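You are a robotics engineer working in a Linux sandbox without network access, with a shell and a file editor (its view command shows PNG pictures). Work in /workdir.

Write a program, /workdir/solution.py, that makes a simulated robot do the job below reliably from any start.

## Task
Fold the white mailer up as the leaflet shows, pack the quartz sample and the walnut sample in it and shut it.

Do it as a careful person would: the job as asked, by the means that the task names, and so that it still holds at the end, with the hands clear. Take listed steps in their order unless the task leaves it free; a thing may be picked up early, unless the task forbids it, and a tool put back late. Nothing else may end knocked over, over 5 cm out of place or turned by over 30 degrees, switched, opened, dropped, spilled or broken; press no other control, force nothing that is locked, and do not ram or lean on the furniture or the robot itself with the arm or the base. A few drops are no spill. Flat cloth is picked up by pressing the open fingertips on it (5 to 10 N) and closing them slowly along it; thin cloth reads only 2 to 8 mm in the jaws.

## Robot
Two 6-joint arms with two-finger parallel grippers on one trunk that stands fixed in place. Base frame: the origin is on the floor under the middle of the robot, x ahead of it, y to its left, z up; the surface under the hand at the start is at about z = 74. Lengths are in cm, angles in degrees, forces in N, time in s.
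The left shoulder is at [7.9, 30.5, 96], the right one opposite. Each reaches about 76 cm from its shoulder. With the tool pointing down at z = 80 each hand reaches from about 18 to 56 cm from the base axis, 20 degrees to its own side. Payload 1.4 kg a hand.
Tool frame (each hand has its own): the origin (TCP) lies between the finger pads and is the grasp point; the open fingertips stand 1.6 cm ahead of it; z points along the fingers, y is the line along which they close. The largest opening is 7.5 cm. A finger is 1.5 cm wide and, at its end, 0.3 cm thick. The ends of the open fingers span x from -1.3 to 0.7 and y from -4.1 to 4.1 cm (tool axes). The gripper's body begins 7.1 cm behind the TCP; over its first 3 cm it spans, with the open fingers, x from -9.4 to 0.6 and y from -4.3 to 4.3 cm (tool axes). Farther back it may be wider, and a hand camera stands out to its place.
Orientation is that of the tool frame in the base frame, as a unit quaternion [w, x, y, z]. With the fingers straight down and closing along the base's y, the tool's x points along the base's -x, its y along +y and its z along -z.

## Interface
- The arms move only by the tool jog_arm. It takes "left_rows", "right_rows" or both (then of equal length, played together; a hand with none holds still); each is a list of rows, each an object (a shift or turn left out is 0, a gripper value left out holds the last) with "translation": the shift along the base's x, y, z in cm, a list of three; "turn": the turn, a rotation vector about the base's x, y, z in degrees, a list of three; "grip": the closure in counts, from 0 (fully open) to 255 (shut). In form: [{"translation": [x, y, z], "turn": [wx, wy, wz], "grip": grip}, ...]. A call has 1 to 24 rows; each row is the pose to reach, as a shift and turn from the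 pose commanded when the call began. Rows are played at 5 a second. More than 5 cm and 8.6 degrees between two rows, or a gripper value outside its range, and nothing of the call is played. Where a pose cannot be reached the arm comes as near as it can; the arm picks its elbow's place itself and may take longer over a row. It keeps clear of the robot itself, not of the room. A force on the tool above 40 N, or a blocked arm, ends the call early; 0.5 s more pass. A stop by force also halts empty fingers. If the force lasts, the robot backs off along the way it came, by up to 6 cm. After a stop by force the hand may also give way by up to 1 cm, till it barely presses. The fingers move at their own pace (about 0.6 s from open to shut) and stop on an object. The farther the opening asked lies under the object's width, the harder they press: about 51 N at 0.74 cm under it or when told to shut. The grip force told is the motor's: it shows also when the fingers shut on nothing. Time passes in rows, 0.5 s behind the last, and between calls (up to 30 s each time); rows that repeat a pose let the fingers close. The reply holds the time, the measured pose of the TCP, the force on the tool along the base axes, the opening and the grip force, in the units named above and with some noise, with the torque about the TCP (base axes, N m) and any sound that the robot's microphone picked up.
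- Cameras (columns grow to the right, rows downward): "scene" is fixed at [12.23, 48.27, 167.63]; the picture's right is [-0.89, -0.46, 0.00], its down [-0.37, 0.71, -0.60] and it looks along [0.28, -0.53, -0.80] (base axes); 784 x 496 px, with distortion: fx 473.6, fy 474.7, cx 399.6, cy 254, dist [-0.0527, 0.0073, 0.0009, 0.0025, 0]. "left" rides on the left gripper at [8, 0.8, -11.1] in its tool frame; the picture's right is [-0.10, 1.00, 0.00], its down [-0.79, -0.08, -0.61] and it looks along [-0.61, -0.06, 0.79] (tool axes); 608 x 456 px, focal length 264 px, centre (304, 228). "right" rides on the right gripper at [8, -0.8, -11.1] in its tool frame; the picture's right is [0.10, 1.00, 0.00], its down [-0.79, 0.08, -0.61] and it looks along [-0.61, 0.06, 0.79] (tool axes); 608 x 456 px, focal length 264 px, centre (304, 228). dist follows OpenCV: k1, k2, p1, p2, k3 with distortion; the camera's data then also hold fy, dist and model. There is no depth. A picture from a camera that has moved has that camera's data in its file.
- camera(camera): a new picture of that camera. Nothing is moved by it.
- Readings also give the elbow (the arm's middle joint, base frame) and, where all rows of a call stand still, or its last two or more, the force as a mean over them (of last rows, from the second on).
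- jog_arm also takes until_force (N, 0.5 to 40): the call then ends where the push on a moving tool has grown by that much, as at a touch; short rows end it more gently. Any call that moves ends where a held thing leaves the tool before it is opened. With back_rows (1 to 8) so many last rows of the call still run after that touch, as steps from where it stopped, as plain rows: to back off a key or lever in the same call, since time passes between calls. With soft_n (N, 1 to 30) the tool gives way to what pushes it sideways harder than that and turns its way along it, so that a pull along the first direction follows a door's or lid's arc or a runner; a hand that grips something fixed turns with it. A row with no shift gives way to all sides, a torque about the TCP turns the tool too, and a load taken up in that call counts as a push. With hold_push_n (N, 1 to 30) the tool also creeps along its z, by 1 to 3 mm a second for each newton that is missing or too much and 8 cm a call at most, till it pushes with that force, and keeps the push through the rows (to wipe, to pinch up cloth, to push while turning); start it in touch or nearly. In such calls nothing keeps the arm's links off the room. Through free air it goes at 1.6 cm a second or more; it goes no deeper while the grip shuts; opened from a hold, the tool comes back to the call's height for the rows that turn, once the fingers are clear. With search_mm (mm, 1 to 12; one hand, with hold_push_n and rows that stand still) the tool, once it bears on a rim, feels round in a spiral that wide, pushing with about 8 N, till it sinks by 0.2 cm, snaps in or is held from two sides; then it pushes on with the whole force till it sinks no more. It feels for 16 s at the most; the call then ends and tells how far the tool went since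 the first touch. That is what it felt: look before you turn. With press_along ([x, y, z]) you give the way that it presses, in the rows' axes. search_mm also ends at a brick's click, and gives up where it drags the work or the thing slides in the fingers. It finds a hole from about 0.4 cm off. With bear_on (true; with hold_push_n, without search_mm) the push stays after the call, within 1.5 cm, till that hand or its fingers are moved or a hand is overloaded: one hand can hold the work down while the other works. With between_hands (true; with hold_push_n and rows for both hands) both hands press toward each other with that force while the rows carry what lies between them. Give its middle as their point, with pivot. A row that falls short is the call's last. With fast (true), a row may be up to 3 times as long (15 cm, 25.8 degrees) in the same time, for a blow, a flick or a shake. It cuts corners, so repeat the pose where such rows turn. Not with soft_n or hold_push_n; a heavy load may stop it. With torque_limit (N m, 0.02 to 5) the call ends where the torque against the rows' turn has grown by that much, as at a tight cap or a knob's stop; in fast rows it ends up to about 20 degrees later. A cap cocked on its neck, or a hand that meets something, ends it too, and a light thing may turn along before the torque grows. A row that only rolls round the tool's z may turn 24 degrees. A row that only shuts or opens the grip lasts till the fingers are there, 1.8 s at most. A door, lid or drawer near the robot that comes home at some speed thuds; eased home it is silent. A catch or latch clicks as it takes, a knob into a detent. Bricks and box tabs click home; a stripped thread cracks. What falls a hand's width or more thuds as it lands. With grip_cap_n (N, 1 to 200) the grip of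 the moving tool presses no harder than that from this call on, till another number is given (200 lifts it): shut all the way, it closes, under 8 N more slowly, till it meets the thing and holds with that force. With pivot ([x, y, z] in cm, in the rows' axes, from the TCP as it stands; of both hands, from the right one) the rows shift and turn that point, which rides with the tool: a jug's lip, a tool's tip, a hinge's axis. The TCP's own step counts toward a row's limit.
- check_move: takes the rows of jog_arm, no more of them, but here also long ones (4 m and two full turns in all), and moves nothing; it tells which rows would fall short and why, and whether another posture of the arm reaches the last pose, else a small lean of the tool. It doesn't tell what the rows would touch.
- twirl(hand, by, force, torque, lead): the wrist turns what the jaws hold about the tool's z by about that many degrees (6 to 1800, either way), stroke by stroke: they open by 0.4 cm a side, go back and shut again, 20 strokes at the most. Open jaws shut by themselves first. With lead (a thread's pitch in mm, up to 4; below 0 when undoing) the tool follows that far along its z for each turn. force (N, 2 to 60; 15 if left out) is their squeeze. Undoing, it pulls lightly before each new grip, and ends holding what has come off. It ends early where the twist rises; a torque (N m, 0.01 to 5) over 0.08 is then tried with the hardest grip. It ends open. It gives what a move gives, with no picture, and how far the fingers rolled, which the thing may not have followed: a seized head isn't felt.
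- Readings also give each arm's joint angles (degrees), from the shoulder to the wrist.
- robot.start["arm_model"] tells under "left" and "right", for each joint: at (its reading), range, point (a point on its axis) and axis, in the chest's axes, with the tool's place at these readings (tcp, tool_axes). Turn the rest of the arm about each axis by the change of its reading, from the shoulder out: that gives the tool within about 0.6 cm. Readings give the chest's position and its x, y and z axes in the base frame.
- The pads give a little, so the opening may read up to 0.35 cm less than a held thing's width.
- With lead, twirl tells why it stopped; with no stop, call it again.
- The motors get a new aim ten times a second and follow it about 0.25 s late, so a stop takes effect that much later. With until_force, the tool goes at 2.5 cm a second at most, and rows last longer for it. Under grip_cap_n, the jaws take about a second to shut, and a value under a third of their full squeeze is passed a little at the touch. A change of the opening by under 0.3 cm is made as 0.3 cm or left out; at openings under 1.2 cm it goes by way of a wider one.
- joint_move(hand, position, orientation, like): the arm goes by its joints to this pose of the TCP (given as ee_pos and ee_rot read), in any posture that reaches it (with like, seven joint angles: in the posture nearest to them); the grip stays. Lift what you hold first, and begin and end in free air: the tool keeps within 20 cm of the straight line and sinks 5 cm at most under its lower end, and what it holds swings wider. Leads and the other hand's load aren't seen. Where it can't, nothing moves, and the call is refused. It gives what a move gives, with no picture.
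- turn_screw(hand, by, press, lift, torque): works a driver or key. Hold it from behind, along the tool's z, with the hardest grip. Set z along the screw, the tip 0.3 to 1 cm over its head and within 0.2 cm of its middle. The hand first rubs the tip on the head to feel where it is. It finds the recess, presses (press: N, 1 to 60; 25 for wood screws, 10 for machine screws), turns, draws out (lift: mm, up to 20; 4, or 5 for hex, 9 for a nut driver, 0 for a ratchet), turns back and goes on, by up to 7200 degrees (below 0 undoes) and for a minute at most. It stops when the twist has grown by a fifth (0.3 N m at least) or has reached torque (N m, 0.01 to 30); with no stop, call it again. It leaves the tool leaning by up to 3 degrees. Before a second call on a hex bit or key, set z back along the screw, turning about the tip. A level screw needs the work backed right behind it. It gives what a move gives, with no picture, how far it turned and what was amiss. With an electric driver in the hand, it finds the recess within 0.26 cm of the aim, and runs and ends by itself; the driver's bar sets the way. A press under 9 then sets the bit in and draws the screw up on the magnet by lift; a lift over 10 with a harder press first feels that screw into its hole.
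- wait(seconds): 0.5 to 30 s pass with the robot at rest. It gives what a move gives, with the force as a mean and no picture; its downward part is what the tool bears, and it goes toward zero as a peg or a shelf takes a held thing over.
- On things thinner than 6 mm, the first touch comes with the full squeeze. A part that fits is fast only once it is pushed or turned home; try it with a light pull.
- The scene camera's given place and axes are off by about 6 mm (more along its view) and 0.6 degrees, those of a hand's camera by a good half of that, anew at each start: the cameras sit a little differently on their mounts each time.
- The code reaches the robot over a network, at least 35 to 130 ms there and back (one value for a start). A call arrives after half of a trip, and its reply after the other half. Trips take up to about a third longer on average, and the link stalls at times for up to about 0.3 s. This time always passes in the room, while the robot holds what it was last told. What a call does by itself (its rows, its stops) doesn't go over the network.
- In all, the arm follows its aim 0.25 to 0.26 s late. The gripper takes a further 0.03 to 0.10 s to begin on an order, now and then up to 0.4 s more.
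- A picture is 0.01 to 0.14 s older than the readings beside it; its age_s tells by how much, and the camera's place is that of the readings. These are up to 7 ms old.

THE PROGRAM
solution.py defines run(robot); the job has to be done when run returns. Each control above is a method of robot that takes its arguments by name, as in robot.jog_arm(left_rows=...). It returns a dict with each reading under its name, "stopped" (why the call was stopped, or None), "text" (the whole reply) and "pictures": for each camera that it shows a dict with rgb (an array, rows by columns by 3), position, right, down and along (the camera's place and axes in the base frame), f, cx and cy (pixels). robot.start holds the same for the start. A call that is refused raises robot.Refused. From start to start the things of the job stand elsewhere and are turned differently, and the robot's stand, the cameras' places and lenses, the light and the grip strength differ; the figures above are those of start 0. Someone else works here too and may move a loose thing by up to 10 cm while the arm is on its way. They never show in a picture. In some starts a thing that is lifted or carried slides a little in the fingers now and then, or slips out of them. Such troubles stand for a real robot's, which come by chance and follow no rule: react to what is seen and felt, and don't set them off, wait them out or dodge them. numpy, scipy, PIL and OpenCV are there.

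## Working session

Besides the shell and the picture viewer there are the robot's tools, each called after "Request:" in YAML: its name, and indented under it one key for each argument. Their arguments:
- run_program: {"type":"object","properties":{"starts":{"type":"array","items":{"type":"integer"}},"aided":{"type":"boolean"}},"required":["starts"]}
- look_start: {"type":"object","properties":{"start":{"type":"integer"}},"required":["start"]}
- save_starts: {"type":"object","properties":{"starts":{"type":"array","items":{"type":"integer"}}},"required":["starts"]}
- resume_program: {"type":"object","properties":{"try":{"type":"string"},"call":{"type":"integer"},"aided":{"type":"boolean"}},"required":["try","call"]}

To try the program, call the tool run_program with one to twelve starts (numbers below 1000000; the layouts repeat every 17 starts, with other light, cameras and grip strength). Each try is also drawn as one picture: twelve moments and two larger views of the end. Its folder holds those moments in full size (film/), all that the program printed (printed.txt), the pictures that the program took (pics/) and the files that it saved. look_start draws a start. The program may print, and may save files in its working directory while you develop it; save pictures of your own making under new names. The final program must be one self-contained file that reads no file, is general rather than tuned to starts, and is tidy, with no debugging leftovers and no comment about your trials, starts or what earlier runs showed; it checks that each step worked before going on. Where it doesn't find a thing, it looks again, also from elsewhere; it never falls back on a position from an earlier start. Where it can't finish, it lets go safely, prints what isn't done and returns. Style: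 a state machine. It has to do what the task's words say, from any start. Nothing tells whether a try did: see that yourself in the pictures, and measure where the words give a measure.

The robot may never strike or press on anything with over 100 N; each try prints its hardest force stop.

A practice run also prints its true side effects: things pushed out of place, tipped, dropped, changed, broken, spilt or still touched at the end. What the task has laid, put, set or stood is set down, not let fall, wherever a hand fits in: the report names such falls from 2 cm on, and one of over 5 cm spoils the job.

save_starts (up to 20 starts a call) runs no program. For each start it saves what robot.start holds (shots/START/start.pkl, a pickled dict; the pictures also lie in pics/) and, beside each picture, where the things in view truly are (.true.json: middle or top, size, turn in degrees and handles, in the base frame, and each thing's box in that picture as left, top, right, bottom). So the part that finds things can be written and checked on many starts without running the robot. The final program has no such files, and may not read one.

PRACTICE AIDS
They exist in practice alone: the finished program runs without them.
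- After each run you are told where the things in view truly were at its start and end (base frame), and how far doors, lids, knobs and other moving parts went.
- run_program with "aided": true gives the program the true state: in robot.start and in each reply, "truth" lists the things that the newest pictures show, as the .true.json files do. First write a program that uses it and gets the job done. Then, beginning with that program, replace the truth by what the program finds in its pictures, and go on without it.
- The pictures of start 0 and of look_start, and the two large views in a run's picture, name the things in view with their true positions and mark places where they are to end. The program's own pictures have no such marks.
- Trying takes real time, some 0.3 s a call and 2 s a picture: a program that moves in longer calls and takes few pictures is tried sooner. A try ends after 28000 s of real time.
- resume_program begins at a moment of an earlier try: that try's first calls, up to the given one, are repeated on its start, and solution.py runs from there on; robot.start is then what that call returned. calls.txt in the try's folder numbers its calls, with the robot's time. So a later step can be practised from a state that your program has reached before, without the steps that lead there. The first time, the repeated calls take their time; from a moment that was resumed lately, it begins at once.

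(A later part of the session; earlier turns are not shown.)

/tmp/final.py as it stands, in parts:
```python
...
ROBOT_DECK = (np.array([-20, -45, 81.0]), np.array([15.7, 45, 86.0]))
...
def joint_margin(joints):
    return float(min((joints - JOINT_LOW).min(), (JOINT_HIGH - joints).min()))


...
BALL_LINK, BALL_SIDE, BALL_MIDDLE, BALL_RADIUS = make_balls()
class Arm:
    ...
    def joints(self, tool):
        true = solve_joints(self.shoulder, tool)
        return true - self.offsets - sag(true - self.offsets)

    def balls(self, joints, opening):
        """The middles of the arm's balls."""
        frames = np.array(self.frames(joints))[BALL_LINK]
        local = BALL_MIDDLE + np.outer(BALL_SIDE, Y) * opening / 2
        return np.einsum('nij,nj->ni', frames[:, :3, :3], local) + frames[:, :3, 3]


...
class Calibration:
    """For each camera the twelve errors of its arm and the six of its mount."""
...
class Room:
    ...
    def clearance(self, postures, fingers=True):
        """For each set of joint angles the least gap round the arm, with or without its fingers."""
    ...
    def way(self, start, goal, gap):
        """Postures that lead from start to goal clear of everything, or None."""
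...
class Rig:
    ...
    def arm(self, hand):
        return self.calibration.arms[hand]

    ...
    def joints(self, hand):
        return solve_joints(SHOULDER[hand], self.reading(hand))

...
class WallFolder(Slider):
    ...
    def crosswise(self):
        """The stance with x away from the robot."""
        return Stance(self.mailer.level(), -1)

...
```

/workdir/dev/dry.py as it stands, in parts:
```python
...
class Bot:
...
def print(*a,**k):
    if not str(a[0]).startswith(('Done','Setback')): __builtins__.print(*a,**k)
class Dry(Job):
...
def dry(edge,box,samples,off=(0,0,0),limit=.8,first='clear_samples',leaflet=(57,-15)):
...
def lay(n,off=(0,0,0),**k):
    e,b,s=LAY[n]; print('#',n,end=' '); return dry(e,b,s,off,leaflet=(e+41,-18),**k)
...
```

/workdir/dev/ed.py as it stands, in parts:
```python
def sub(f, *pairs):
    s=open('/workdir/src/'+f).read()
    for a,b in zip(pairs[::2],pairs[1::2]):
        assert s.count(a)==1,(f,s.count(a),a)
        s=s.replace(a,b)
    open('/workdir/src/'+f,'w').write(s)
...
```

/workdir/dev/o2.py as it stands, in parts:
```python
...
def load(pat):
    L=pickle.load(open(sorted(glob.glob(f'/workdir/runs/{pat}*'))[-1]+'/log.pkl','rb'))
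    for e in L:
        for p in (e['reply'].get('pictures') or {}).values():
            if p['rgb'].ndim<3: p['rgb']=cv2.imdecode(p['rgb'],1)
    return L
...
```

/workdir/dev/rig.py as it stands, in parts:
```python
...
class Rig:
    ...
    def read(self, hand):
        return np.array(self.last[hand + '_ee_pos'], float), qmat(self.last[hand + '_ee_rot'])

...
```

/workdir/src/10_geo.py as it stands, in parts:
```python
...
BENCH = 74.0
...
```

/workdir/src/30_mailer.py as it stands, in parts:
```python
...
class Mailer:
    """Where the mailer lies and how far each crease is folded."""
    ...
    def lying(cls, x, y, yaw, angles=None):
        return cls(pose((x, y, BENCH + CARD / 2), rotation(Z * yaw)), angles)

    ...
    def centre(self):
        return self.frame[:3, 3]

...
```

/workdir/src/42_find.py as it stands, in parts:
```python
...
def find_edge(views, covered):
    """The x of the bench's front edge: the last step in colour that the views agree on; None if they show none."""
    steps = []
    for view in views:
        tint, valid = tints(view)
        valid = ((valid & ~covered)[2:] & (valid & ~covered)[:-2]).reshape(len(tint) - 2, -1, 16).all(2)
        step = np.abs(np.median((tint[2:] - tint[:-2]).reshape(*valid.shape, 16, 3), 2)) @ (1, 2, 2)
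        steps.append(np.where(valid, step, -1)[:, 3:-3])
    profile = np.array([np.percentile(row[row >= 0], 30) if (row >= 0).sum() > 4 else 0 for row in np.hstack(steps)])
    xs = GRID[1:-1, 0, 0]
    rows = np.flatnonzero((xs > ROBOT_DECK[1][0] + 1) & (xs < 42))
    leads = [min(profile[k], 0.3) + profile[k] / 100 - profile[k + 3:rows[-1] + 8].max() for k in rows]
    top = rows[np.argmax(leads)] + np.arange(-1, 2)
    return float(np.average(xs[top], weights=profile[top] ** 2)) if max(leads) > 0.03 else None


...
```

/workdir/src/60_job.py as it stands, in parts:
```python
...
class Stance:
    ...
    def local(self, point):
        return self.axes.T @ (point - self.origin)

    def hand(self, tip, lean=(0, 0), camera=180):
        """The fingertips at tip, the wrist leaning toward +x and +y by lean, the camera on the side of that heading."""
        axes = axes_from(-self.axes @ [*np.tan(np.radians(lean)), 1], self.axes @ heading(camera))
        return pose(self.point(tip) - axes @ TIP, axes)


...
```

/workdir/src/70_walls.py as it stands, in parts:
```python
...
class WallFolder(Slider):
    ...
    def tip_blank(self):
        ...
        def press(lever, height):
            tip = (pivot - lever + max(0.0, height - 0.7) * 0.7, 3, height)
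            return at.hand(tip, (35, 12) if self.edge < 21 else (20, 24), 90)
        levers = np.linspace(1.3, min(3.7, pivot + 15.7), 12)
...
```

```bash
cd /workdir; cat > /tmp/e3.py <<'E'
exec(open('/workdir/dev/dry.py').read())
import pickle
STATE=eval(open('/workdir/runs/069_start170001/state130.txt').read()[6:])
L=pickle.load(open('/workdir/runs/069_start170001/log.pkl','rb'))
bot=Bot(); J=Dry(bot); bot.job=J
J.rig.calibration=Calibration(np.array(STATE['errors'])); J.mailer=Mailer(np.array(STATE['frame']),STATE['angles']); J.edge=STATE['edge']
J.rig.jaws={'left':4.0,'right':0}
J.rig.reply=[e for e in L if e['n']==131][0]['reply']
print(np.array(STATE['errors']).round(1))
at=J.crosswise(); pivot=at.local((J.edge,J.mailer.centre[1],BENCH))[0]
room=J.room('right'); print('start',J.rig.joints('right').round(0),room.clearance([J.rig.joints('right')]))
for edge in (19.9,18.4):
  pivot=at.local((edge,J.mailer.centre[1],BENCH))[0]
  for lean in ((35,12),(20,24),(28,18),(35,5),(35,20)):
    t=at.hand((pivot-1.3+1.26,3,2.5),lean,90); q=room.arm.joints(t); print(edge,lean,q.round(0),round(joint_margin(q),1),room.clearance([q]).round(1),room.clearance([q],False).round(1), bool(room.way(J.rig.joints('right'),q,2.0)),bool(room.way(J.rig.joints('right'),q,.8)))
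E
python /tmp/e3.py
```

```text
[[ 0.3  0.2  0.1 -1.1 -1.6  2.2  0.1  0.1 -0.1  0.  -0.1  0.   0.6  0.1
  -0.6  0.   0.2 -0.1]
 [ 0.3 -0.   0.1 -1.4 -1.3  0.7 -0.1 -0.1 -0.1 -0.   0.1  0.  -0.1  0.1
  -0.1 -0.1 -0.   0.1]
 [ 0.   0.   0.   0.   0.   0.   0.   0.   0.   0.   0.   0.   0.2  0.1
  -1.5 -0.1  0.6  0.2]]
start [ 49.  27.  60.  82.  11. -40.] [6.27481195]
19.9 (35, 12) [ 61.  81.  10.  99.  37. -30.] -0.4 [2.] [4.3] True True
19.9 (20, 24) [ 63.  50.  67.  51.  29. -21.] 50.9 [1.9] [1.9] True True
19.9 (28, 18) [ 62.  62.  46.  71.  34. -25.] 30.4 [2.] [3.2] True True
19.9 (35, 5) [ 62.  87.  -0. 109.  35. -32.] -10.2 [1.9] [3.4] True True
19.9 (35, 20) [ 60.  67.  38.  78.  40. -27.] 23.6 [2.] [4.2] True True
18.4 (35, 12) [ 62.  75.  23.  91.  38. -29.] 10.3 [2.] [2.8] True True
18.4 (20, 24) [ 65.  49.  70.  49.  29. -19.] 53.2 [0.4] [0.4] True True
18.4 (28, 18) [ 63.  59.  51.  68.  34. -23.] 33.6 [1.7] [1.7] True True
18.4 (35, 5) [ 64.  87.  -0. 108.  35. -31.] -10.2 [1.9] [2.3] True True
18.4 (35, 20) [ 61.  64.  44.  74.  40. -25.] 27.6 [2.] [2.7] True True
```

```bash
cd /workdir; grep -h -o "\*lever.*: \[[^]]*\] y[-0-9.]*" runs/*/out.txt | sort | tail -40; cat > /tmp/e4.py <<'E'
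exec(open('/workdir/dev/dry.py').read())
bot=Bot(); J=Dry(bot); bot.job=J
for edge,y0 in ((18.4,18),(23.4,13.6)):
 for y in (y0-2.5,y0,y0+2.5):
  J.mailer=Mailer.lying(edge+11.7,y,181); at=J.crosswise(); room=J.room('right'); room.opening=0; room.slabs=[]
  pivot=at.local((edge,y,BENCH))[0]
  for lean in ((35,12),(35,16),(35,20),(35,24),(30,20),(20,24)):
    o=[]
    for lever,h in ((1.3,2.5),(1.3,-.5),(2.5,-.8),(3.2,-1.0)):
        t=at.hand((pivot-lever+max(0,h-.7)*.7,3,h),lean,90); q=room.arm.joints(t); b=room.arm.balls(q,0)
        deck=(np.linalg.norm(np.maximum(np.maximum(ROBOT_DECK[0]-b,b-ROBOT_DECK[1]),0),axis=-1)-BALL_RADIUS).min()
        low=np.where((b[:,0]>edge-BALL_RADIUS)&(BALL_SIDE==0),b[:,2]-BENCH-BALL_RADIUS,9).min()
        o.append(f'j{joint_margin(q):5.1f} d{deck:4.1f} b{low:4.1f}')
    print(edge,y,lean,' | '.join(o))
E
python /tmp/e4.py; sed -n 1,200p src/50_rig.py
```

```text
*lever 2.4 14: [30.5, 18.2, 74.2] y-179.0
*lever 2.5 16: [30.6, 18.1, 74.2] y-180.0
*lever 3.1 24: [35.9, 13.3, 74.2] y-179.0
*lever 3.1 24: [36.0, 12.8, 74.2] y-176.0
*lever 3.1 24: [36.0, 12.9, 74.2] y-174.0
*lever 3.2 24: [35.7, 13.6, 74.2] y-178.0
*lever 3.2 24: [41.0, 11.6, 74.2] y-176.0
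*lever 3.3 24: [30.5, 17.9, 74.2] y-177.0
*lever 3.4 24: [30.5, 17.7, 74.2] y-178.0
*lever 3.4 24: [32.0, 17.3, 74.2] y180.0
*lever 3.5 24: [35.4, 13.1, 74.2] y-178.0
*lever 3.5 24: [35.4, 13.2, 74.2] y-176.0
*lever 3.5 24: [39.9, 12.0, 74.2] y-175.0
*lever 3.5 24: [40.3, 11.7, 74.2] y-176.0
18.4 15.5 (35, 12) j 19.2 d 3.6 b 6.4 | j 26.3 d 2.6 b 3.4 | j 29.5 d 1.4 b 3.1 | j 31.3 d 0.7 b 2.9
18.4 15.5 (35, 16) j 26.4 d 3.6 b 6.4 | j 33.4 d 2.5 b 3.4 | j 36.4 d 1.3 b 3.1 | j 38.2 d 0.6 b 2.9
18.4 15.5 (35, 20) j 33.4 d 3.6 b 6.3 | j 40.3 d 2.5 b 3.3 | j 43.4 d 1.3 b 3.0 | j 45.1 d 0.6 b 2.8
18.4 15.5 (35, 24) j 40.3 d 3.6 b 6.2 | j 47.4 d 2.4 b 3.2 | j 47.5 d 1.2 b 2.9 | j 47.5 d 0.5 b 2.7
18.4 15.5 (30, 20) j 40.0 d 3.0 b 6.9 | j 46.8 d 1.7 b 3.9 | j 49.5 d 0.5 b 3.6 | j 51.1 d-0.2 b 3.4
18.4 15.5 (20, 24) j 57.6 d 1.4 b 7.7 | j 60.4 d 0.1 b 4.7 | j 60.8 d-1.1 b 4.4 | j 61.0 d-1.5 b 4.2
18.4 18 (35, 12) j 10.6 d 3.6 b 6.4 | j 18.8 d 2.6 b 3.4 | j 23.3 d 1.4 b 3.1 | j 25.4 d 0.7 b 2.9
18.4 18 (35, 16) j 20.7 d 3.6 b 6.4 | j 28.2 d 2.5 b 3.4 | j 31.6 d 1.3 b 3.1 | j 33.5 d 0.6 b 2.9
18.4 18 (35, 20) j 29.0 d 3.6 b 6.3 | j 36.1 d 2.5 b 3.3 | j 39.3 d 1.3 b 3.0 | j 41.2 d 0.6 b 2.8
18.4 18 (35, 24) j 36.8 d 3.6 b 6.2 | j 43.9 d 2.4 b 3.2 | j 47.0 d 1.2 b 2.9 | j 47.6 d 0.5 b 2.7
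18.4 18 (30, 20) j 36.1 d 3.0 b 6.9 | j 42.9 d 1.7 b 3.9 | j 45.7 d 0.5 b 3.6 | j 47.3 d-0.2 b 3.4
18.4 18 (20, 24) j 54.5 d 1.4 b 7.7 | j 60.8 d 0.1 b 4.7 | j 61.1 d-1.1 b 4.4 | j 61.4 d-1.5 b 4.2
18.4 20.5 (35, 12) j-10.1 d 3.2 b 6.3 | j-10.2 d 2.4 b 3.4 | j -3.6 d 1.4 b 3.1 | j  4.7 d 0.7 b 2.9
18.4 20.5 (35, 16) j -2.8 d 3.6 b 6.4 | j 11.2 d 2.5 b 3.4 | j 17.8 d 1.3 b 3.1 | j 20.9 d 0.6 b 2.9
18.4 20.5 (35, 20) j 18.0 d 3.6 b 6.3 | j 24.7 d 2.5 b 3.3 | j 29.2 d 1.3 b 3.0 | j 31.5 d 0.6 b 2.8
18.4 20.5 (35, 24) j 29.4 d 3.6 b 6.2 | j 34.6 d 2.4 b 3.2 | j 38.3 d 1.2 b 2.9 | j 40.3 d 0.5 b 2.7
18.4 20.5 (30, 20) j 28.4 d 3.0 b 6.9 | j 33.6 d 1.7 b 3.9 | j 37.1 d 0.5 b 3.5 | j 39.0 d-0.2 b 3.3
18.4 20.5 (20, 24) j 49.9 d 1.4 b 7.7 | j 53.5 d 0.1 b 4.7 | j 55.7 d-1.1 b 4.4 | j 57.0 d-1.5 b 4.2
23.4 11.1 (35, 12) j 15.5 d 6.2 b 6.4 | j 22.7 d 6.2 b 3.4 | j 26.0 d 6.3 b 3.1 | j 27.9 d 5.7 b 2.9
23.4 11.1 (35, 16) j 21.5 d 6.3 b 6.4 | j 28.7 d 6.3 b 3.4 | j 31.9 d 6.3 b 3.1 | j 33.7 d 5.6 b 2.9
23.4 11.1 (35, 20) j 27.5 d 6.4 b 6.3 | j 34.6 d 6.4 b 3.3 | j 37.8 d 6.3 b 3.0 | j 39.6 d 5.6 b 2.8
23.4 11.1 (35, 24) j 33.4 d 6.5 b 6.2 | j 40.6 d 6.5 b 3.2 | j 43.8 d 6.2 b 2.9 | j 45.7 d 5.5 b 2.7
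23.4 11.1 (30, 20) j 35.1 d 6.6 b 6.9 | j 42.1 d 6.5 b 3.9 | j 45.0 d 5.5 b 3.6 | j 46.7 d 4.8 b 3.4
23.4 11.1 (20, 24) j 54.1 d 6.4 b 7.7 | j 58.7 d 5.1 b 4.7 | j 58.9 d 3.9 b 4.4 | j 59.0 d 3.2 b 4.2
23.4 13.6 (35, 12) j  9.4 d 6.0 b 6.4 | j 17.5 d 6.0 b 3.4 | j 21.3 d 6.1 b 3.1 | j 23.4 d 5.7 b 2.9
23.4 13.6 (35, 16) j 17.1 d 6.2 b 6.4 | j 24.6 d 6.1 b 3.4 | j 28.1 d 6.2 b 3.1 | j 30.1 d 5.6 b 2.9
23.4 13.6 (35, 20) j 24.0 d 6.3 b 6.3 | j 31.3 d 6.3 b 3.3 | j 34.7 d 6.3 b 3.0 | j 36.6 d 5.6 b 2.8
23.4 13.6 (35, 24) j 30.8 d 6.4 b 6.2 | j 38.0 d 6.4 b 3.2 | j 41.3 d 6.2 b 2.9 | j 43.3 d 5.5 b 2.7
23.4 13.6 (30, 20) j 32.1 d 6.5 b 6.9 | j 39.2 d 6.4 b 3.9 | j 42.2 d 5.5 b 3.6 | j 43.9 d 4.8 b 3.4
23.4 13.6 (20, 24) j 51.8 d 6.4 b 7.7 | j 58.7 d 5.1 b 4.7 | j 59.2 d 3.9 b 4.4 | j 59.4 d 3.2 b 4.2
23.4 16.1 (35, 12) j-10.1 d 5.5 b 6.4 | j  4.4 d 5.7 b 3.4 | j 14.0 d 5.8 b 3.1 | j 16.8 d 5.7 b 2.9
23.4 16.1 (35, 16) j  9.5 d 5.9 b 6.4 | j 18.6 d 5.9 b 3.4 | j 22.8 d 6.0 b 3.1 | j 25.1 d 5.6 b 2.9
23.4 16.1 (35, 20) j 19.0 d 6.1 b 6.3 | j 26.9 d 6.1 b 3.3 | j 30.6 d 6.1 b 3.0 | j 32.7 d 5.6 b 2.8
23.4 16.1 (35, 24) j 27.1 d 6.2 b 6.2 | j 34.6 d 6.2 b 3.2 | j 38.1 d 6.2 b 2.9 | j 40.1 d 5.5 b 2.7
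23.4 16.1 (30, 20) j 28.1 d 6.3 b 6.9 | j 35.4 d 6.3 b 3.9 | j 38.5 d 5.5 b 3.6 | j 40.3 d 4.8 b 3.4
23.4 16.1 (20, 24) j 49.0 d 6.4 b 7.7 | j 55.7 d 5.1 b 4.7 | j 58.2 d 3.9 b 4.4 | j 59.6 d 3.2 b 4.2
# ------------------------------------------------------------------ moving

SHUT, OPEN = 0.0, 7.5


class Setback(Exception):
    """A step did not go as it should."""


def quaternion_axes(quaternion):
    w, *vector = unit(quaternion)
    size = np.linalg.norm(vector)
    return rotation(np.array(vector) / (size + 1e-12) * math.degrees(2 * math.atan2(size, w)))


class Rig:
    """Moves the hands to true poses, whatever their readings' errors, and takes pictures."""

    def __init__(self, robot):
        self.robot = robot
        self.reply = robot.start
        self.calibration = Calibration()
        self.command = {hand: self.reading(hand) for hand in HANDS}
        self.target = {hand: self.tool(hand) for hand in HANDS}
        self.jaws = {hand: OPEN for hand in HANDS}
        self.holding = set()
        self.heard = []
        self.woods = {camera: [wood_blueness(robot.start['pictures'][camera]['rgb'])] for camera in CAMERAS}

    def recalibrate(self, calibration):
        self.calibration = calibration
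        self.target = {hand: self.tool(hand) for hand in HANDS}

    def arm(self, hand):
        return self.calibration.arms[hand]

    def reading(self, hand):
        return pose(self.reply[hand + '_ee_pos'], quaternion_axes(self.reply[hand + '_ee_rot']))

    def joints(self, hand):
        return solve_joints(SHOULDER[hand], self.reading(hand))

    def tool(self, hand):
        return self.arm(hand).tool(self.joints(hand))

    def strain(self, hand):
        """How far the fingertips are told to go beyond where they are."""
        return carry(self.target[hand], TIP) - carry(self.tool(hand), TIP)

    def opening(self, hand):
        return self.reply[hand + '_opening']

    def force(self, hand):
        return np.array(self.reply[hand + '_contact_force'], float)

    def as_command(self, hand, tool):
        return link_frames(SHOULDER[hand], self.arm(hand).joints(tool))[6]

    def as_row(self, hand, command, opening):
        start = self.command[hand]
        return {'translation': (command[:3, 3] - start[:3, 3]).tolist(),
                'turn': rotation_vector(command[:3, :3] @ start[:3, :3].T).tolist(),
                'grip': int(round(255 * (1 - opening / OPEN)))}

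    def reachable(self, hand, path):
        """How many poses of a path the robot would take a hand through before it falls short."""
        rows = [self.as_row(hand, self.as_command(hand, tool), self.jaws[hand]) for tool in path]
        short = re.search(r'would fall short: rows? (\d+)', self.robot.check_move(**{hand + '_rows': rows})['text'])
        return int(short[1]) - 1 if short else len(path)

    def move(self, paths, jaws=None, step=3.0, turn=7.5, rest=0, **options):
        """Take the hands through their lists of poses together; False if that was cut short.

        jaws gives for a hand its opening, or one for each pose."""
        jaws = jaws or {}
        paths = {hand: [self.target[hand]] for hand in jaws if hand not in paths} | paths
        count = max(map(len, paths.values()))
        paths = {hand: [self.target[hand], *path] + path[-1:] * (count - len(path)) for hand, path in paths.items()}
        widths = {hand: np.broadcast_to(jaws.get(hand, self.jaws[hand]), count) for hand in paths}
        rows = {hand: [] for hand in paths}
        for k in range(count):
            gaps = np.array([apart(path[k], path[k + 1]) for path in paths.values()])
            parts = max(1, math.ceil((gaps / (step, turn)).max() - 1e-3))
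            for hand, path in paths.items():
                before = widths[hand][max(k - 1, 0)]
                rows[hand] += [(between(path[k], path[k + 1], share), before + share * (widths[hand][k] - before))
                               for share in np.arange(1, parts + 1) / parts]
        rows = {hand: row + row[-1:] * rest for hand, row in rows.items()}
        total = len(next(iter(rows.values())))
        return all(self.jog({hand: row[k:k + 22] for hand, row in rows.items()}, options) for k in range(0, total, 22))

    def jog(self, rows, options):
        commands = {hand: [self.as_command(hand, tool) for tool, _ in row] for hand, row in rows.items()}
        lead = max((np.array(apart(self.command[h], commands[h][0])) / (4.9, 8.4)).max() for h in rows)
        arguments = {}
        for hand, row in rows.items():
            start = self.command[hand]
            extra = [between(start, commands[hand][0], k / math.ceil(lead)) for k in range(1, math.ceil(lead))]
            widths = [row[0][1]] * len(extra) + [width for _, width in row]
            arguments[hand + '_rows'] = [self.as_row(hand, *aim) for aim in zip(extra + commands[hand], widths)]
        self.reply = self.robot.jog_arm(**arguments, **options)
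        self.heard += re.findall(r'\w+', self.reply.get('heard', ''))
        stopped = self.reply['stopped'] or ''
        cut_short = bool(stopped) or any('reach' in key for key in self.reply)
        idle = {hand: [(self.target[hand], self.jaws[hand])] for hand in HANDS if hand not in rows}
        for hand, row in rows.items():
            self.command[hand], (self.target[hand], self.jaws[hand]) = commands[hand][-1], row[-1]
        for hand in HANDS:
            if 'now the measured one' in stopped or cut_short and hand in rows:
                self.command[hand], self.target[hand] = self.reading(hand), self.tool(hand)
        brushed = re.search(r'row (\d+) \((\w+) hand\): the held thing left', stopped)
        if brushed and brushed[2] not in self.holding:
            done = max(0, int(brushed[1]) - 1 - len(extra))
            return (not idle or self.jog(idle, {})) and self.jog({hand: row[done:] for hand, row in rows.items()}, options)
        return not cut_short

    def wait(self, seconds):
        self.reply = self.robot.wait(seconds=seconds)

    def look(self, camera):
        return self.view(camera, self.robot.camera(camera=camera)['pictures'][camera])

    def view(self, camera, picture):
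        joints, openings = ({hand: read(hand) for hand in HANDS} for read in (self.joints, self.opening))
        self.woods[camera].append(wood_blueness(picture['rgb']))
        return View(camera, picture, joints, openings, np.percentile(self.woods[camera], 35)).place(self.calibration)
```

```bash
cd /workdir; nproc; python - <<'E'
exec(open('dev/ed.py').read())
sub('70_walls.py','(35, 12) if self.edge < 21','(35, 22) if self.edge < 21')
sub('42_find.py','''the last step in colour that the views agree on''','''the greatest step in colour that the views agree on''',
'''    leads = [min(profile[k], 0.3) + profile[k] / 100 - profile[k + 3:rows[-1] + 8].max() for k in rows]
    top = rows[np.argmax(leads)] + np.arange(-1, 2)
    return float(np.average(xs[top], weights=profile[top] ** 2)) if max(leads) > 0.03 else None
''','''    top = rows[profile[rows].argmax()] + np.arange(-1, 2)
    plain = profile[top[1]] > profile[top[1] + 3:rows[-1] + 8].max() + 0.03
    return float(np.average(xs[top], weights=profile[top] ** 2)) if plain else None
''')
E
cat > /tmp/e2.py <<'E'
import pickle,numpy as np
R=pickle.load(open('/tmp/eset.pkl','rb')); xs=np.arange(5,90,.5)[1:-1]; o=[]
for name,true,got,S in R:
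    profile=np.array([np.percentile(row[row >= 0], 30) if (row >= 0).sum() > 4 else 0 for row in S]); rows=np.flatnonzero((xs>16.7)&(xs<42))
    top = rows[profile[rows].argmax()] + np.arange(-1, 2)
    o.append((round(np.average(xs[top], weights=profile[top] ** 2)-true,1), round(profile[top[1]] - profile[top[1] + 3:rows[-1] + 8].max(),2)))
print(np.array(o).T)
E
python /tmp/e2.py
cat > dev/sweep.py <<'E'
import sys,io,contextlib,os
os.environ['OMP_NUM_THREADS']=os.environ['OPENBLAS_NUM_THREADS']='1'
exec(open('/workdir/dev/dry.py').read())
from multiprocessing import Pool
def one(a):
    f=io.StringIO()
    with contextlib.redirect_stdout(f): lay(a[0],a[1],limit=.5)
    return f.getvalue()
jobs=[(n,(sx*1.2,sy*1.2,sz*4)) for n in eval(sys.argv[1]) for sx,sy,sz in eval(sys.argv[2])]
with Pool(os.cpu_count()) as p:
    for r in p.imap(one,jobs): __builtins__.print(r,end='',flush=True)
E
time python dev/sweep.py "(1,7,9,4)" "[(1,1,1),(1,1,-1),(1,-1,1),(-1,1,-1),(-1,-1,1),(-1,-1,-1)]"
```

```text
2
[[-0.1  -0.2  -0.    0.1  -0.2   0.    0.1   0.    0.   -0.    0.1   0.2
   0.1   0.    0.    0.1   0.    0.1  -0.2   0.    0.1  -0.1  -0.1   0.1
  -0.2   0.1   0.    0.   -0.3   0.    0.   -0.    0.    0.2 ]
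 [ 0.77  0.22  0.22  0.39  0.25  0.35  0.27  0.33  0.2   0.29  0.25  0.62
   0.33  0.45  0.36  0.21  0.32  0.31  0.26  0.29  0.22  0.28  0.22  0.39
   0.32  0.31  0.38  0.44  0.17  0.23  0.35  0.19  0.27  0.55]]
# 1 edge 18.4 off (1.2, 1.2, 4): calls 561 pics 168 rows 3704 cpu 62 
# 1 edge 18.4 off (1.2, 1.2, -4): calls 580 pics 174 rows 3834 cpu 67 
# 1 edge 18.4 off (1.2, -1.2, 4): calls 561 pics 168 rows 3701 cpu 74 
# 1 edge 18.4 off (-1.2, 1.2, -4): calls 577 pics 174 rows 3839 cpu 71 take_front/tip_blank rdeck=-0.1; take_front rdeck=0.0
# 1 edge 18.4 off (-1.2, -1.2, 4): calls 564 pics 168 rows 3774 cpu 81 tip_blank/go ldeck=0.5; take_front ldeck=-0.2
# 1 edge 18.4 off (-1.2, -1.2, -4): calls 562 pics 168 rows 3797 cpu 79 take_front/tip_blank rdeck=-0.1; take_front rdeck=0.0
# 7 edge 23.3 off (1.2, 1.2, 4): calls 549 pics 162 rows 3560 cpu 73 
# 7 edge 23.3 off (1.2, 1.2, -4): calls 568 pics 168 rows 3704 cpu 74 
# 7 edge 23.3 off (1.2, -1.2, 4): calls 550 pics 162 rows 3584 cpu 70 
# 7 edge 23.3 off (-1.2, 1.2, -4): calls 565 pics 168 rows 3709 cpu 77 
# 7 edge 23.3 off (-1.2, -1.2, 4): calls 551 pics 162 rows 3650 cpu 70 
# 7 edge 23.3 off (-1.2, -1.2, -4): calls 551 pics 162 rows 3677 cpu 68 
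# 9 edge 28.4 off (1.2, 1.2, 4): calls 571 pics 168 rows 3737 cpu 64 
# 9 edge 28.4 off (1.2, 1.2, -4): calls 589 pics 174 rows 3871 cpu 64 
# 9 edge 28.4 off (1.2, -1.2, 4): calls 571 pics 168 rows 3752 cpu 65 
# 9 edge 28.4 off (-1.2, 1.2, -4): calls 585 pics 174 rows 3869 cpu 75 
Still running in the background as job /tmp/bash_jobs.1000/d080dcfe8466 (pid 8641).
```

```bash
cd /workdir; cat src/61_slide.py src/62_samples.py src/75_sides.py
```

```text
HOLD_R = 3.4


class Slider(Worker):
    """Moves the box about by its raised front wall."""

    def wall_grasp(self, side, x, lean, camera):
        """A pose of jaws round the front wall, from above."""
        angle = self.mailer.angles['front']
        y, z = behind(angle, HOLD_R + (len(self.packed) > 1), 0)
        return Stance(self.mailer, side).hand((x, -FLOOR_Y - y, z), (lean, angle - 90), camera)

    def pinch_wall(self, hand, tool):
        self.go(hand, withdrawn(tool, 5), 3.5)
        self.confirm()
        self.move({hand: [tool]}, step=1.2)
        self.move({}, {hand: SHUT}, rest=3)
        if self.rig.opening(hand) < 0.1:
            raise Setback('the jaws have missed the front wall')
        self.holding.add(hand)
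        return self.grip_on(hand)

    def slide_box(self, goal):
        """Slide the box by its front wall to the goal, with a new hold where the wrist runs out of play."""
        for _ in range(6):
            if self.lies_at(goal, *((0.6, 2.5) if self.exacting else (1.3, 5))):
                return
            start, self.exacting = self.mailer, False
            boxes = [Mailer(between(start.frame, goal.frame, share), start.angles) for share in np.linspace(0, 1, 19)]
            plans = []
            for hand, x, lean, camera in itertools.product(HANDS, (-2.8, 2.8), (0, -20, 20, -35, 35), (0, 180)):
                tools = [box.frame @ inverse(start.frame) @ self.wall_grasp(1, x, lean, camera) for box in boxes]
                merits = [min(self.merit(hand, [tool], box), joint_margin(self.rig.arm(hand).joints(withdrawn(tool, 5))))
                          for tool, box in zip(tools, boxes)]
                count = next((k for k, merit in enumerate(merits) if merit < 1), len(merits))
                plans.append((count + min(merits[:count] + [3]) / 4 - abs(lean) / 100, count, hand, tools[0]))
            _, count, hand, tool = max(plans, key=lambda plan: plan[0])
            if count < 3:
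                break
            grip = self.pinch_wall(hand, tool)
            self.move({hand: [grip(box, start.angles['front']) for box in boxes[:count]]}, rest=2)
            self.mailer = boxes[count - 1]
            self.let_go(hand)
            self.survey({'front': (), 'back': ()})
        raise Setback('the box will not slide into place')


class Packer(Explorer, Slider):
    """Moves the samples: first out of the way, later into the box."""

    @staticmethod
    def sample_grasps(frame):
        """Poses of jaws round a sample, the upright ones first."""
        grasps = []
        for lean, flip in itertools.product((0, 10, -10, 20, -20, 30, -30, 45, -45), (1, -1)):
            c, s = cos_sin(lean)
            axes = axes_from(frame[:3, :3] @ (s, 0, -c), flip * frame[:3, 0])
            grasps.append(pose(carry(frame, (0, 0, -0.5)) - axes @ TIP, axes))
        return grasps

    def holds_sample(self, hand):
        return self.rig.jaws[hand] == SHUT and abs(self.rig.opening(hand) - SAMPLE[1]) < 0.5

    def draw_in(self, hand):
        """Press the fingertips on a sample that the jaws cannot get round, and slide it toward where they can."""
        top, strokes = carry(self.samples[hand], Z * SAMPLE[2] / 2), []
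        shift = np.array([max(40, self.edge + 12), OWN_SIDE[hand] * 44, top[2]]) - top
        shift *= 12 / max(12.0, np.linalg.norm(shift))
        for lean in (-15, 0, 15, 30, 45):
            axes = leaning(toward_shoulder(hand, top), lean, toward_shoulder(hand, top))
            start, end = (pose(tip - axes @ TIP, axes) for tip in (top, top + shift))
            strokes.append((min(3, self.merit(hand, [raised(start, 4), start, end])), start, end))
        merit, start, end = max(strokes, key=lambda stroke: stroke[0])
        if merit < 0.3:
            raise Setback('a sample lies out of reach')
        self.go(hand, raised(start, 4), SHUT)
        depth = self.bear_down(hand, start, 8)
        self.trace(f'pressed {depth:.1f}', [hand])
        self.move({hand: [raised(end, -depth)]}, step=1, rest=1)
        self.trace('drawn', [hand])
        self.samples[hand] = moved(self.samples[hand], shift - self.rig.strain(hand) * (1, 1, 0))
        self.move({hand: [raised(self.rig.tool(hand), height) for height in (1, 4)]}, step=1.5)

    def pick_up(self, hand, plan):
        """Take a hand's sample, after a look from just above it; the way on that plan gives for it."""
        for _ in range(6):
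            expected = self.samples[hand]
            grasp = plan(hand, expected)[0]
            if self.merit(hand, [raised(grasp, 7), grasp]) < 0.6:
                self.draw_in(hand)
                continue
            self.go(hand, raised(grasp, 7), OPEN)
            near = [frame for _, frame in self.samples_in([self.rig.look(hand)]) if apart(frame, expected)[0] < 13]
            if not near:
                self.note_samples(self.look_round(next(self.lookouts)))
                continue
            self.samples[hand] = near[0]
            way = plan(hand, near[0])
            distance, angle = apart(raised(way[0], 7), self.rig.target[hand])
            if distance < 2.5 and angle < 15:
                break
        else:
            raise Setback('a sample does not stay in sight and reach')
        self.move({hand: [raised(way[0], 3), way[0]]}, step=1.5)
        self.move({}, {hand: SHUT}, rest=3)
        self.trace('taken', [hand])
        if not self.holds_sample(hand):
            raise Setback('the jaws have missed a sample')
        self.holding.add(hand)
        return way

    def set_down(self, hand, way, opening):
        """Carry a sample along a way and let go at its end; if that is blocked, put it back."""
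        rig, start = self.rig, self.samples[hand]
        arrived = rig.move({hand: way[1:-1]}, step=2, rest=1) and self.holds_sample(hand)
        arrived = arrived and rig.move({hand: [raised(way[-1], 0.5), raised(way[-1], -0.1)]}, step=1, rest=2)
        self.trace('down', [hand])
        self.samples[hand] = rig.tool(hand) @ inverse(way[0]) @ start
        self.samples[hand][2, 3] = BENCH + SAMPLE[2] / 2
        if not self.holds_sample(hand):
            raise Setback('a sample has slipped from the jaws')
        if not arrived:
            reached = int(np.argmin([apart(tool, rig.tool(hand))[0] for tool in way]))
            self.samples[hand] = start
            self.move({hand: way[max(reached - 1, 0)::-1]}, step=2, rest=1)
            raise Setback("a sample's way is blocked")
        self.holding.discard(hand)
        self.move({}, {hand: opening}, rest=2)

    def way_aside(self, hand, frame):
        """The best grasp of a sample, and its way to the hand's end of the bench, beside where the wrist will pass."""
        plans, x = [], self.edge + 27 if hand == 'left' and self.edge < 25 else max(self.edge + 9, 30)
        for grasp, yaw in itertools.product(self.sample_grasps(frame), range(-180, 180, 30)):
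            if abs(wrap(yaw - yaw_of(frame))) < 100:
                spot = pose((x, OWN_SIDE[hand] * 50, frame[2, 3]), rotation(Z * yaw))
                leave = spot @ inverse(frame) @ grasp
                merit = min(3, self.merit(hand, [raised(grasp, 7), grasp, leave, raised(leave, 7)]))
                plans.append((merit - apart(grasp, leave)[1] / 100 - abs(spot[1, 0]), grasp, leave))
        _, grasp, leave = max(plans, key=lambda plan: plan[0])
        return [grasp, raised(grasp, 1), raised(leave, 1), leave]

    def clear_samples(self):
        """Move the samples out of the blank's sweep."""
        for hand in HANDS:
            if OWN_SIDE[hand] * self.samples[hand][1, 3] < 44:
                way = self.pick_up(hand, self.way_aside)
                self.set_down(hand, way, OPEN)
                self.move({hand: [raised(way[-1], 7)]})

    def way_in(self, hand, frame):
        """The best grasp of a sample, and its way: low round the lid's wing, over the side wall and down."""
        box, out, plans = self.mailer.level().frame, -OWN_SIDE[hand], []
        level, over = CARD / 2 + SAMPLE[2] * (len(self.packed) + 0.5), WALL + SAMPLE[2] / 2 + 1.3
        for grasp, yaw, wide in itertools.product(self.sample_grasps(frame), (0, 180), (20, 23)):
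            stops = [(out * wide, 12, 2), (out * wide, 1, 2), (out * 17, -1, 2), (out * 17, -1, over),
                     (0, -1, over), (0, -0.3, over - 1), (0, -0.3, level)]
            way = [grasp, raised(grasp, 1)]
            way += [box @ pose(stop, rotation(Z * yaw)) @ inverse(frame) @ grasp for stop in stops]
            turn = apart(grasp, way[-1])[1]
            if turn < 150:
                merit = min(1.0, self.merit(hand, [raised(grasp, 7), *way[1:], between(way[2], way[3], 0.6)]))
                plans.append((merit - turn / 500 - wide / 30, way))
        self.trace(f'plan {max(p[0] for p in plans):.2f}', ())
        return max(plans, key=lambda plan: plan[0])[1]

    def has_fallen_in(self, hand):
        """Brush a sample that has slipped near the box off the side wall, feel for it inside, and slide it to the middle."""
        def above(x):
            frames = [self.mailer.level().frame @ pose((x, -1, WALL + 1), rotation(Z * yaw)) for yaw in (0, 180)]
            return [grasp for frame in frames for grasp in self.sample_grasps(frame)]
        if apart(self.samples[hand], self.mailer.frame)[0] > 16:
            return False
        out, slipped_at = -OWN_SIDE[hand], Stance(self.mailer).local(self.samples[hand][:3, 3])[0]
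        self.park(other(hand))
        sweep = max(zip(above(out * 16), above(out * 4)), key=lambda path: min(1.0, self.merit(hand, path)))
        self.go(hand, sweep[0], 3.0)
        self.move({hand: [sweep[1]]}, step=1)
        self.survey(hands=[hand])
        self.go(hand, max(above(0), key=lambda tool: min(1.0, self.merit(hand, [tool, raised(tool, -5)]))), 3.0)
        start, height = self.rig.target[hand], self.feel_down(hand)
        inside = height > CARD + SAMPLE[2] * (len(self.packed) + 0.4)
        if inside:
            to_middle = self.mailer.frame[:3, 0] * -np.clip(slipped_at, -3, 3)
            self.rig.move({hand: [moved(self.rig.target[hand], share * to_middle - 0.3 * Z) for share in (0, 1)]}, step=0.5)
        self.move({hand: [raised(self.rig.tool(hand), 1), start]}, step=1.5)
        self.trace(f'felt {height:.1f}')
        self.survey()
        return inside

    def pack_samples(self):
        for hand in HANDS:
            if hand in self.packed:
                continue
            if not self.has_fallen_in(hand):
                self.slide_box(Mailer.lying(max(41, self.edge + 14.5), -3 * OWN_SIDE[hand], -90 + 38 * OWN_SIDE[hand]))
                self.park(other(hand))
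                way = self.pick_up(hand, self.way_in)
                self.set_down(hand, way, SAMPLE[1] + 0.7)
                self.move({hand: [raised(way[-1], 1), way[-2], raised(way[-3], 1), raised(way[-4], 1)]}, step=1.5)
                self.survey()
                if (np.abs(carry(inverse(self.mailer.frame), self.samples[hand][:3, 3])[:2]) > (5, 3)).any():
                    raise Setback('a sample has come down beside the box')
            self.packed.append(hand)
            del self.samples[hand]


WORKER = {1: 'right', -1: 'left'}
HOLD_X, EAR_R = -2.8, 4.3
ROLL_X, ROLL_LEAN = 20.5, 28


def side_creases(side):
    return tuple(name + SIDES[side] for name in ('outer', 'rim', 'inner'))


class SideFolder(Slider):
    """Makes the side walls while the front wall faces the robot: one hand holds that wall, the other folds."""

    def face_front(self, y):
        self.slide_box(Mailer.lying(max(37.0, self.edge + 7), y, -90))

    def hold(self, side):
        """Hold the box down by its front wall, leaning away from one side; the hand's pose for a lift of that side."""
        hand, place = WORKER[-side], self.mailer
        grip = self.pinch_wall(hand, self.wall_grasp(side, HOLD_X, -35, 180))
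        self.held_at, self.held_place = carry(grip(place, 88), TIP), place

        def holder(tilt):
            tilted = place.moved(turned(-side * Y, -side * FLOOR_X * X, tilt))
            return raised(grip(tilted, 88), -depth * max(0.0, 1 - tilt / 3))
        depth = self.bear_down(hand, grip(place, 88), 15)
        self.holder = holder

    def held_box(self, hand):
        """The box where the hand that holds it has taken it."""
        shift = carry(self.rig.tool(hand), TIP) - self.held_at
        return Mailer(moved(self.held_place.frame, shift * (1, 1, 0)), self.mailer.angles)

    def unhold(self, side):
        hand = WORKER[-side]
        self.move({hand: [moved(self.rig.target[hand], -self.rig.strain(hand))]}, step=0.5)
        self.let_go(hand)

    def fold_ear(self, side, wall):
        """Push an ear round from the side, the back one from under the lid's wing."""
        at, hand, way = Stance(self.mailer, side), WORKER[side], PANELS[wall].outward[1]
        lean, height, swing, end = {'back': (58, 2.6, (-8, -42), 146), 'front': (45, 3.3, (-10, 8), 138)}[wall]
        crease_y = FLOOR_Y + behind(self.mailer.angles[wall], height, 0)[0]

        def push(angle):
            (c, s), gap = cos_sin(angle), np.interp(angle, (0, 150), (0.7, -0.3))
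            back = at.axes @ heading(np.interp(angle, (20, 150), swing))
            back = back * cos_sin(lean)[1] + Z * cos_sin(lean)[0]
            axes = axes_from(-back, -Z if wall == 'front' else np.cross(back, Z) * side)
            tip = (EAR_X + EAR_R * c + gap * s, way * (crease_y - EAR_R * s + gap * c), height)
            return pose(at.point(tip) - axes @ TIP, axes)
        name = f'{wall} ear{SIDES[side]}'
        start = self.mailer.angles[name] - 30
        self.go(hand, push(start), SHUT)
        self.move({hand: [push(angle) for angle in np.linspace(start, end, 34)]})
        self.rig.wait(6)
        self.trace('held')
        self.move({hand: [push(angle) for angle in np.linspace(end, 70, 10)] + [withdrawn(push(70), 3)]})
        self.mailer = self.mailer.folded({name: 85})

    def fold_ears(self):
        for hand in HANDS:
            self.park(hand)
        for side, tag in SIDES.items():
            for _ in range(4):
                walls = [wall for wall in ('back', 'front') if self.mailer.angles[f'{wall} ear{tag}'] < 72]
                if not walls:
                    break
                self.face_front(4)
                self.hold(side)
                for wall in walls:
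                    self.fold_ear(side, wall)
                self.unhold(side)
                self.survey({'front': (), 'back': (), **{f'{wall} ear{tag}': (0, 45, 65) for wall in walls}})
            else:
                raise Setback('an ear will not stay in')

    def stand_back_wall(self, side):
        """Nudge the back wall upright from behind, so that its ears lie low enough for the rims."""
        at, hand = Stance(self.mailer, side), WORKER[side]

        def push(angle):
            y, z = behind(angle, 5.0, 0.15)
            return at.hand((8.0, FLOOR_Y + y, z), (45, lean), -90) @ pose(-0.6 * X)
        for lean in (12, 8, 4):
            if joint_margin(self.rig.arm(hand).joints(push(60))) > 6:
                break
        self.go(hand, push(60), SHUT)
        self.move({hand: [push(angle) for angle in np.linspace(60, 91, 10)]}, rest=3)
        self.trace('nudged')
        self.move({hand: [push(angle) for angle in np.linspace(91, 65, 8)]})
        self.mailer = self.mailer.folded({'back': 87})

    def roll_side(self, side):
        """Get under the side flap, raise it and roll its inner wall over the ears."""
        at, hand, mate = Stance(self.mailer, side), WORKER[side], WORKER[-side]

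        def contact(outer, bend, gap=0.2):
            frames = Mailer(pose(Z * CARD / 2), {'outer+': outer, 'rim+': bend / 2, 'inner+': bend / 2}).frames()
            return carry(frames['inner+'], (np.interp(bend, (110, 150), (ROLL_X, 21.9)), 0, -gap))

        def jaws(upper, lean, opening):
            """The pose with the upper fingertip at a point."""
            (c, s), (forward, back) = cos_sin(lean), cos_sin(ROLL_LEAN)
            axes = axes_from(at.axes @ (-s * forward, back, -c * forward), at.axes @ (-s * back, -forward, -c * back))
            return pose(at.point(upper + opening / 2 * np.array([c, 0, -s])) - axes @ TIP, axes)

        def straddle(bend):
            """Jaws with one fingertip on the inner wall and one on the outer."""
            upper = contact(90, bend, 0.4)
            x, _, z = np.array([FLOOR_X + CARD / 2, 0, np.interp(bend, (56, 90, 155), (4.9, 4.4, 1.3))]) - upper
            lean = max(0.0, math.degrees(math.atan2(-z, x)))
            push = np.interp(bend, (56, 120, 160), (0.3, 0.7, 0.3))
            return moved(jaws(upper, lean, math.hypot(x, z)), -push * at.axes[:, 0]), math.hypot(x, z)

        def play(steps, **options):
            self.move({hand: [tool for tool, _ in steps]}, {hand: [width for _, width in steps]}, **options)
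        under = np.array([ROLL_X + 0.3, 0, 1.3])
        self.go(hand, jaws(under + 5 * X, 60, 0), SHUT)
        self.move({mate: [self.holder(tilt) for tilt in range(0, 12)]}, rest=1)
        self.move({hand: [jaws(under, 60, 0)]}, step=1)
        self.move({mate: [self.holder(tilt) for tilt in range(11, -1, -1)],
                   hand: [jaws(under + (contact(20, 12) - under) * share, 60, 0) for share in np.linspace(0, 1, 12)]})
        self.trace('lowered')
        at = Stance(self.held_box(mate), side)
        outers = np.linspace(20, 84, 22)
        play([(jaws(contact(outer, outer * 0.62), np.interp(outer, (60, 84), (60, 48)), width), width)
              for outer, width in zip(outers, np.interp(outers, (35, 55), (0, 5.6)))] + [straddle(56)], rest=1)
        self.rig.wait(3)
        self.trace('upright')
        play([straddle(bend) for bend in np.linspace(56, 120, 20)])
        self.trace('bend 120')
        play([straddle(bend) for bend in np.linspace(120, 160, 20)])
        self.trace('bend 160')
        self.mailer = self.held_box(mate).folded(dict.fromkeys(side_creases(side), 90))

    def lock_side(self, side):
        """Pinch the double wall till its tabs stand over their slots, drag them in, and seat the rim."""
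        rig, at, hand = self.rig, Stance(self.mailer, side), WORKER[side]

        def jaws(x, z):
            return at.hand((x, 0, z), (0, -ROLL_LEAN), -90)
        self.move({hand: [jaws(x, 1.25) for x in (8.9, 9.2, 9.5)]}, {hand: [2.0, 1.0, SHUT]}, rest=3)
        self.trace('pinched')
        middle = at.local(carry(rig.tool(hand), TIP))[0]
        for _ in range(6):
            self.move({hand: [jaws(middle, 1.3), jaws(middle, 2.0)]}, {hand: 1.6}, rest=1)
            self.move({}, {hand: SHUT}, rest=8, grip_cap_n=16)
            self.trace('light')
            for height in (1.2, 0.8, 0.4):
                going = rig.move({hand: [jaws(middle, height)]}, step=0.2, rest=1)
                self.trace('dragged')
                if not going or rig.heard.count('click') > 1:
                    break
            middle, _, height = at.local(carry(rig.tool(hand), TIP))
            self.move({hand: [jaws(middle, height)]}, rest=2, grip_cap_n=200)
            if 'click' in rig.heard and rig.opening(hand) < 1.2:
                break
        self.move({hand: [rig.target[hand], jaws(middle, WALL + 1.6)]}, {hand: 2.5}, step=1.5)
        self.move({hand: [jaws(middle - 0.15, WALL + 1.6)]}, {hand: SHUT}, rest=2)
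        self.trace('above')
        self.bear_down(hand, jaws(middle - 0.15, WALL + 0.4), 20)
        rig.wait(2)
        self.trace('seated')
        self.move({hand: [jaws(middle, WALL + 4)]})

    def make_sides(self):
        for side in (-1, 1):
            outer = 'outer' + SIDES[side]
            standing = self.mailer.angles[outer] > 80
            if standing and side in self.locked:
                continue
            self.locked.discard(side)
            self.face_front(4)
            self.hold(side)
            if standing:
                jaws = [Stance(self.mailer, side).hand((9.3, 0, z), (0, -ROLL_LEAN), -90) for z in (WALL + 3, 1.5)]
                self.go(WORKER[side], jaws[0], 4.0)
                self.move({WORKER[side]: jaws}, step=1)
            else:
                if not self.locked:
                    self.stand_back_wall(side)
                self.rig.heard.clear()
                self.roll_side(side)
            self.lock_side(side)
            self.unhold(side)
            self.survey({'front': (), 'back': (), side_creases(side): (55,)})
            if self.mailer.angles[outer] < 80:
                raise Setback('a side wall has sprung open')
            if not standing and 'click' not in self.rig.heard:
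                raise Setback('the tabs have not clicked home')
            self.locked.add(side)
            self.mailer = self.mailer.folded(dict.fromkeys(side_creases(side), 90))
```

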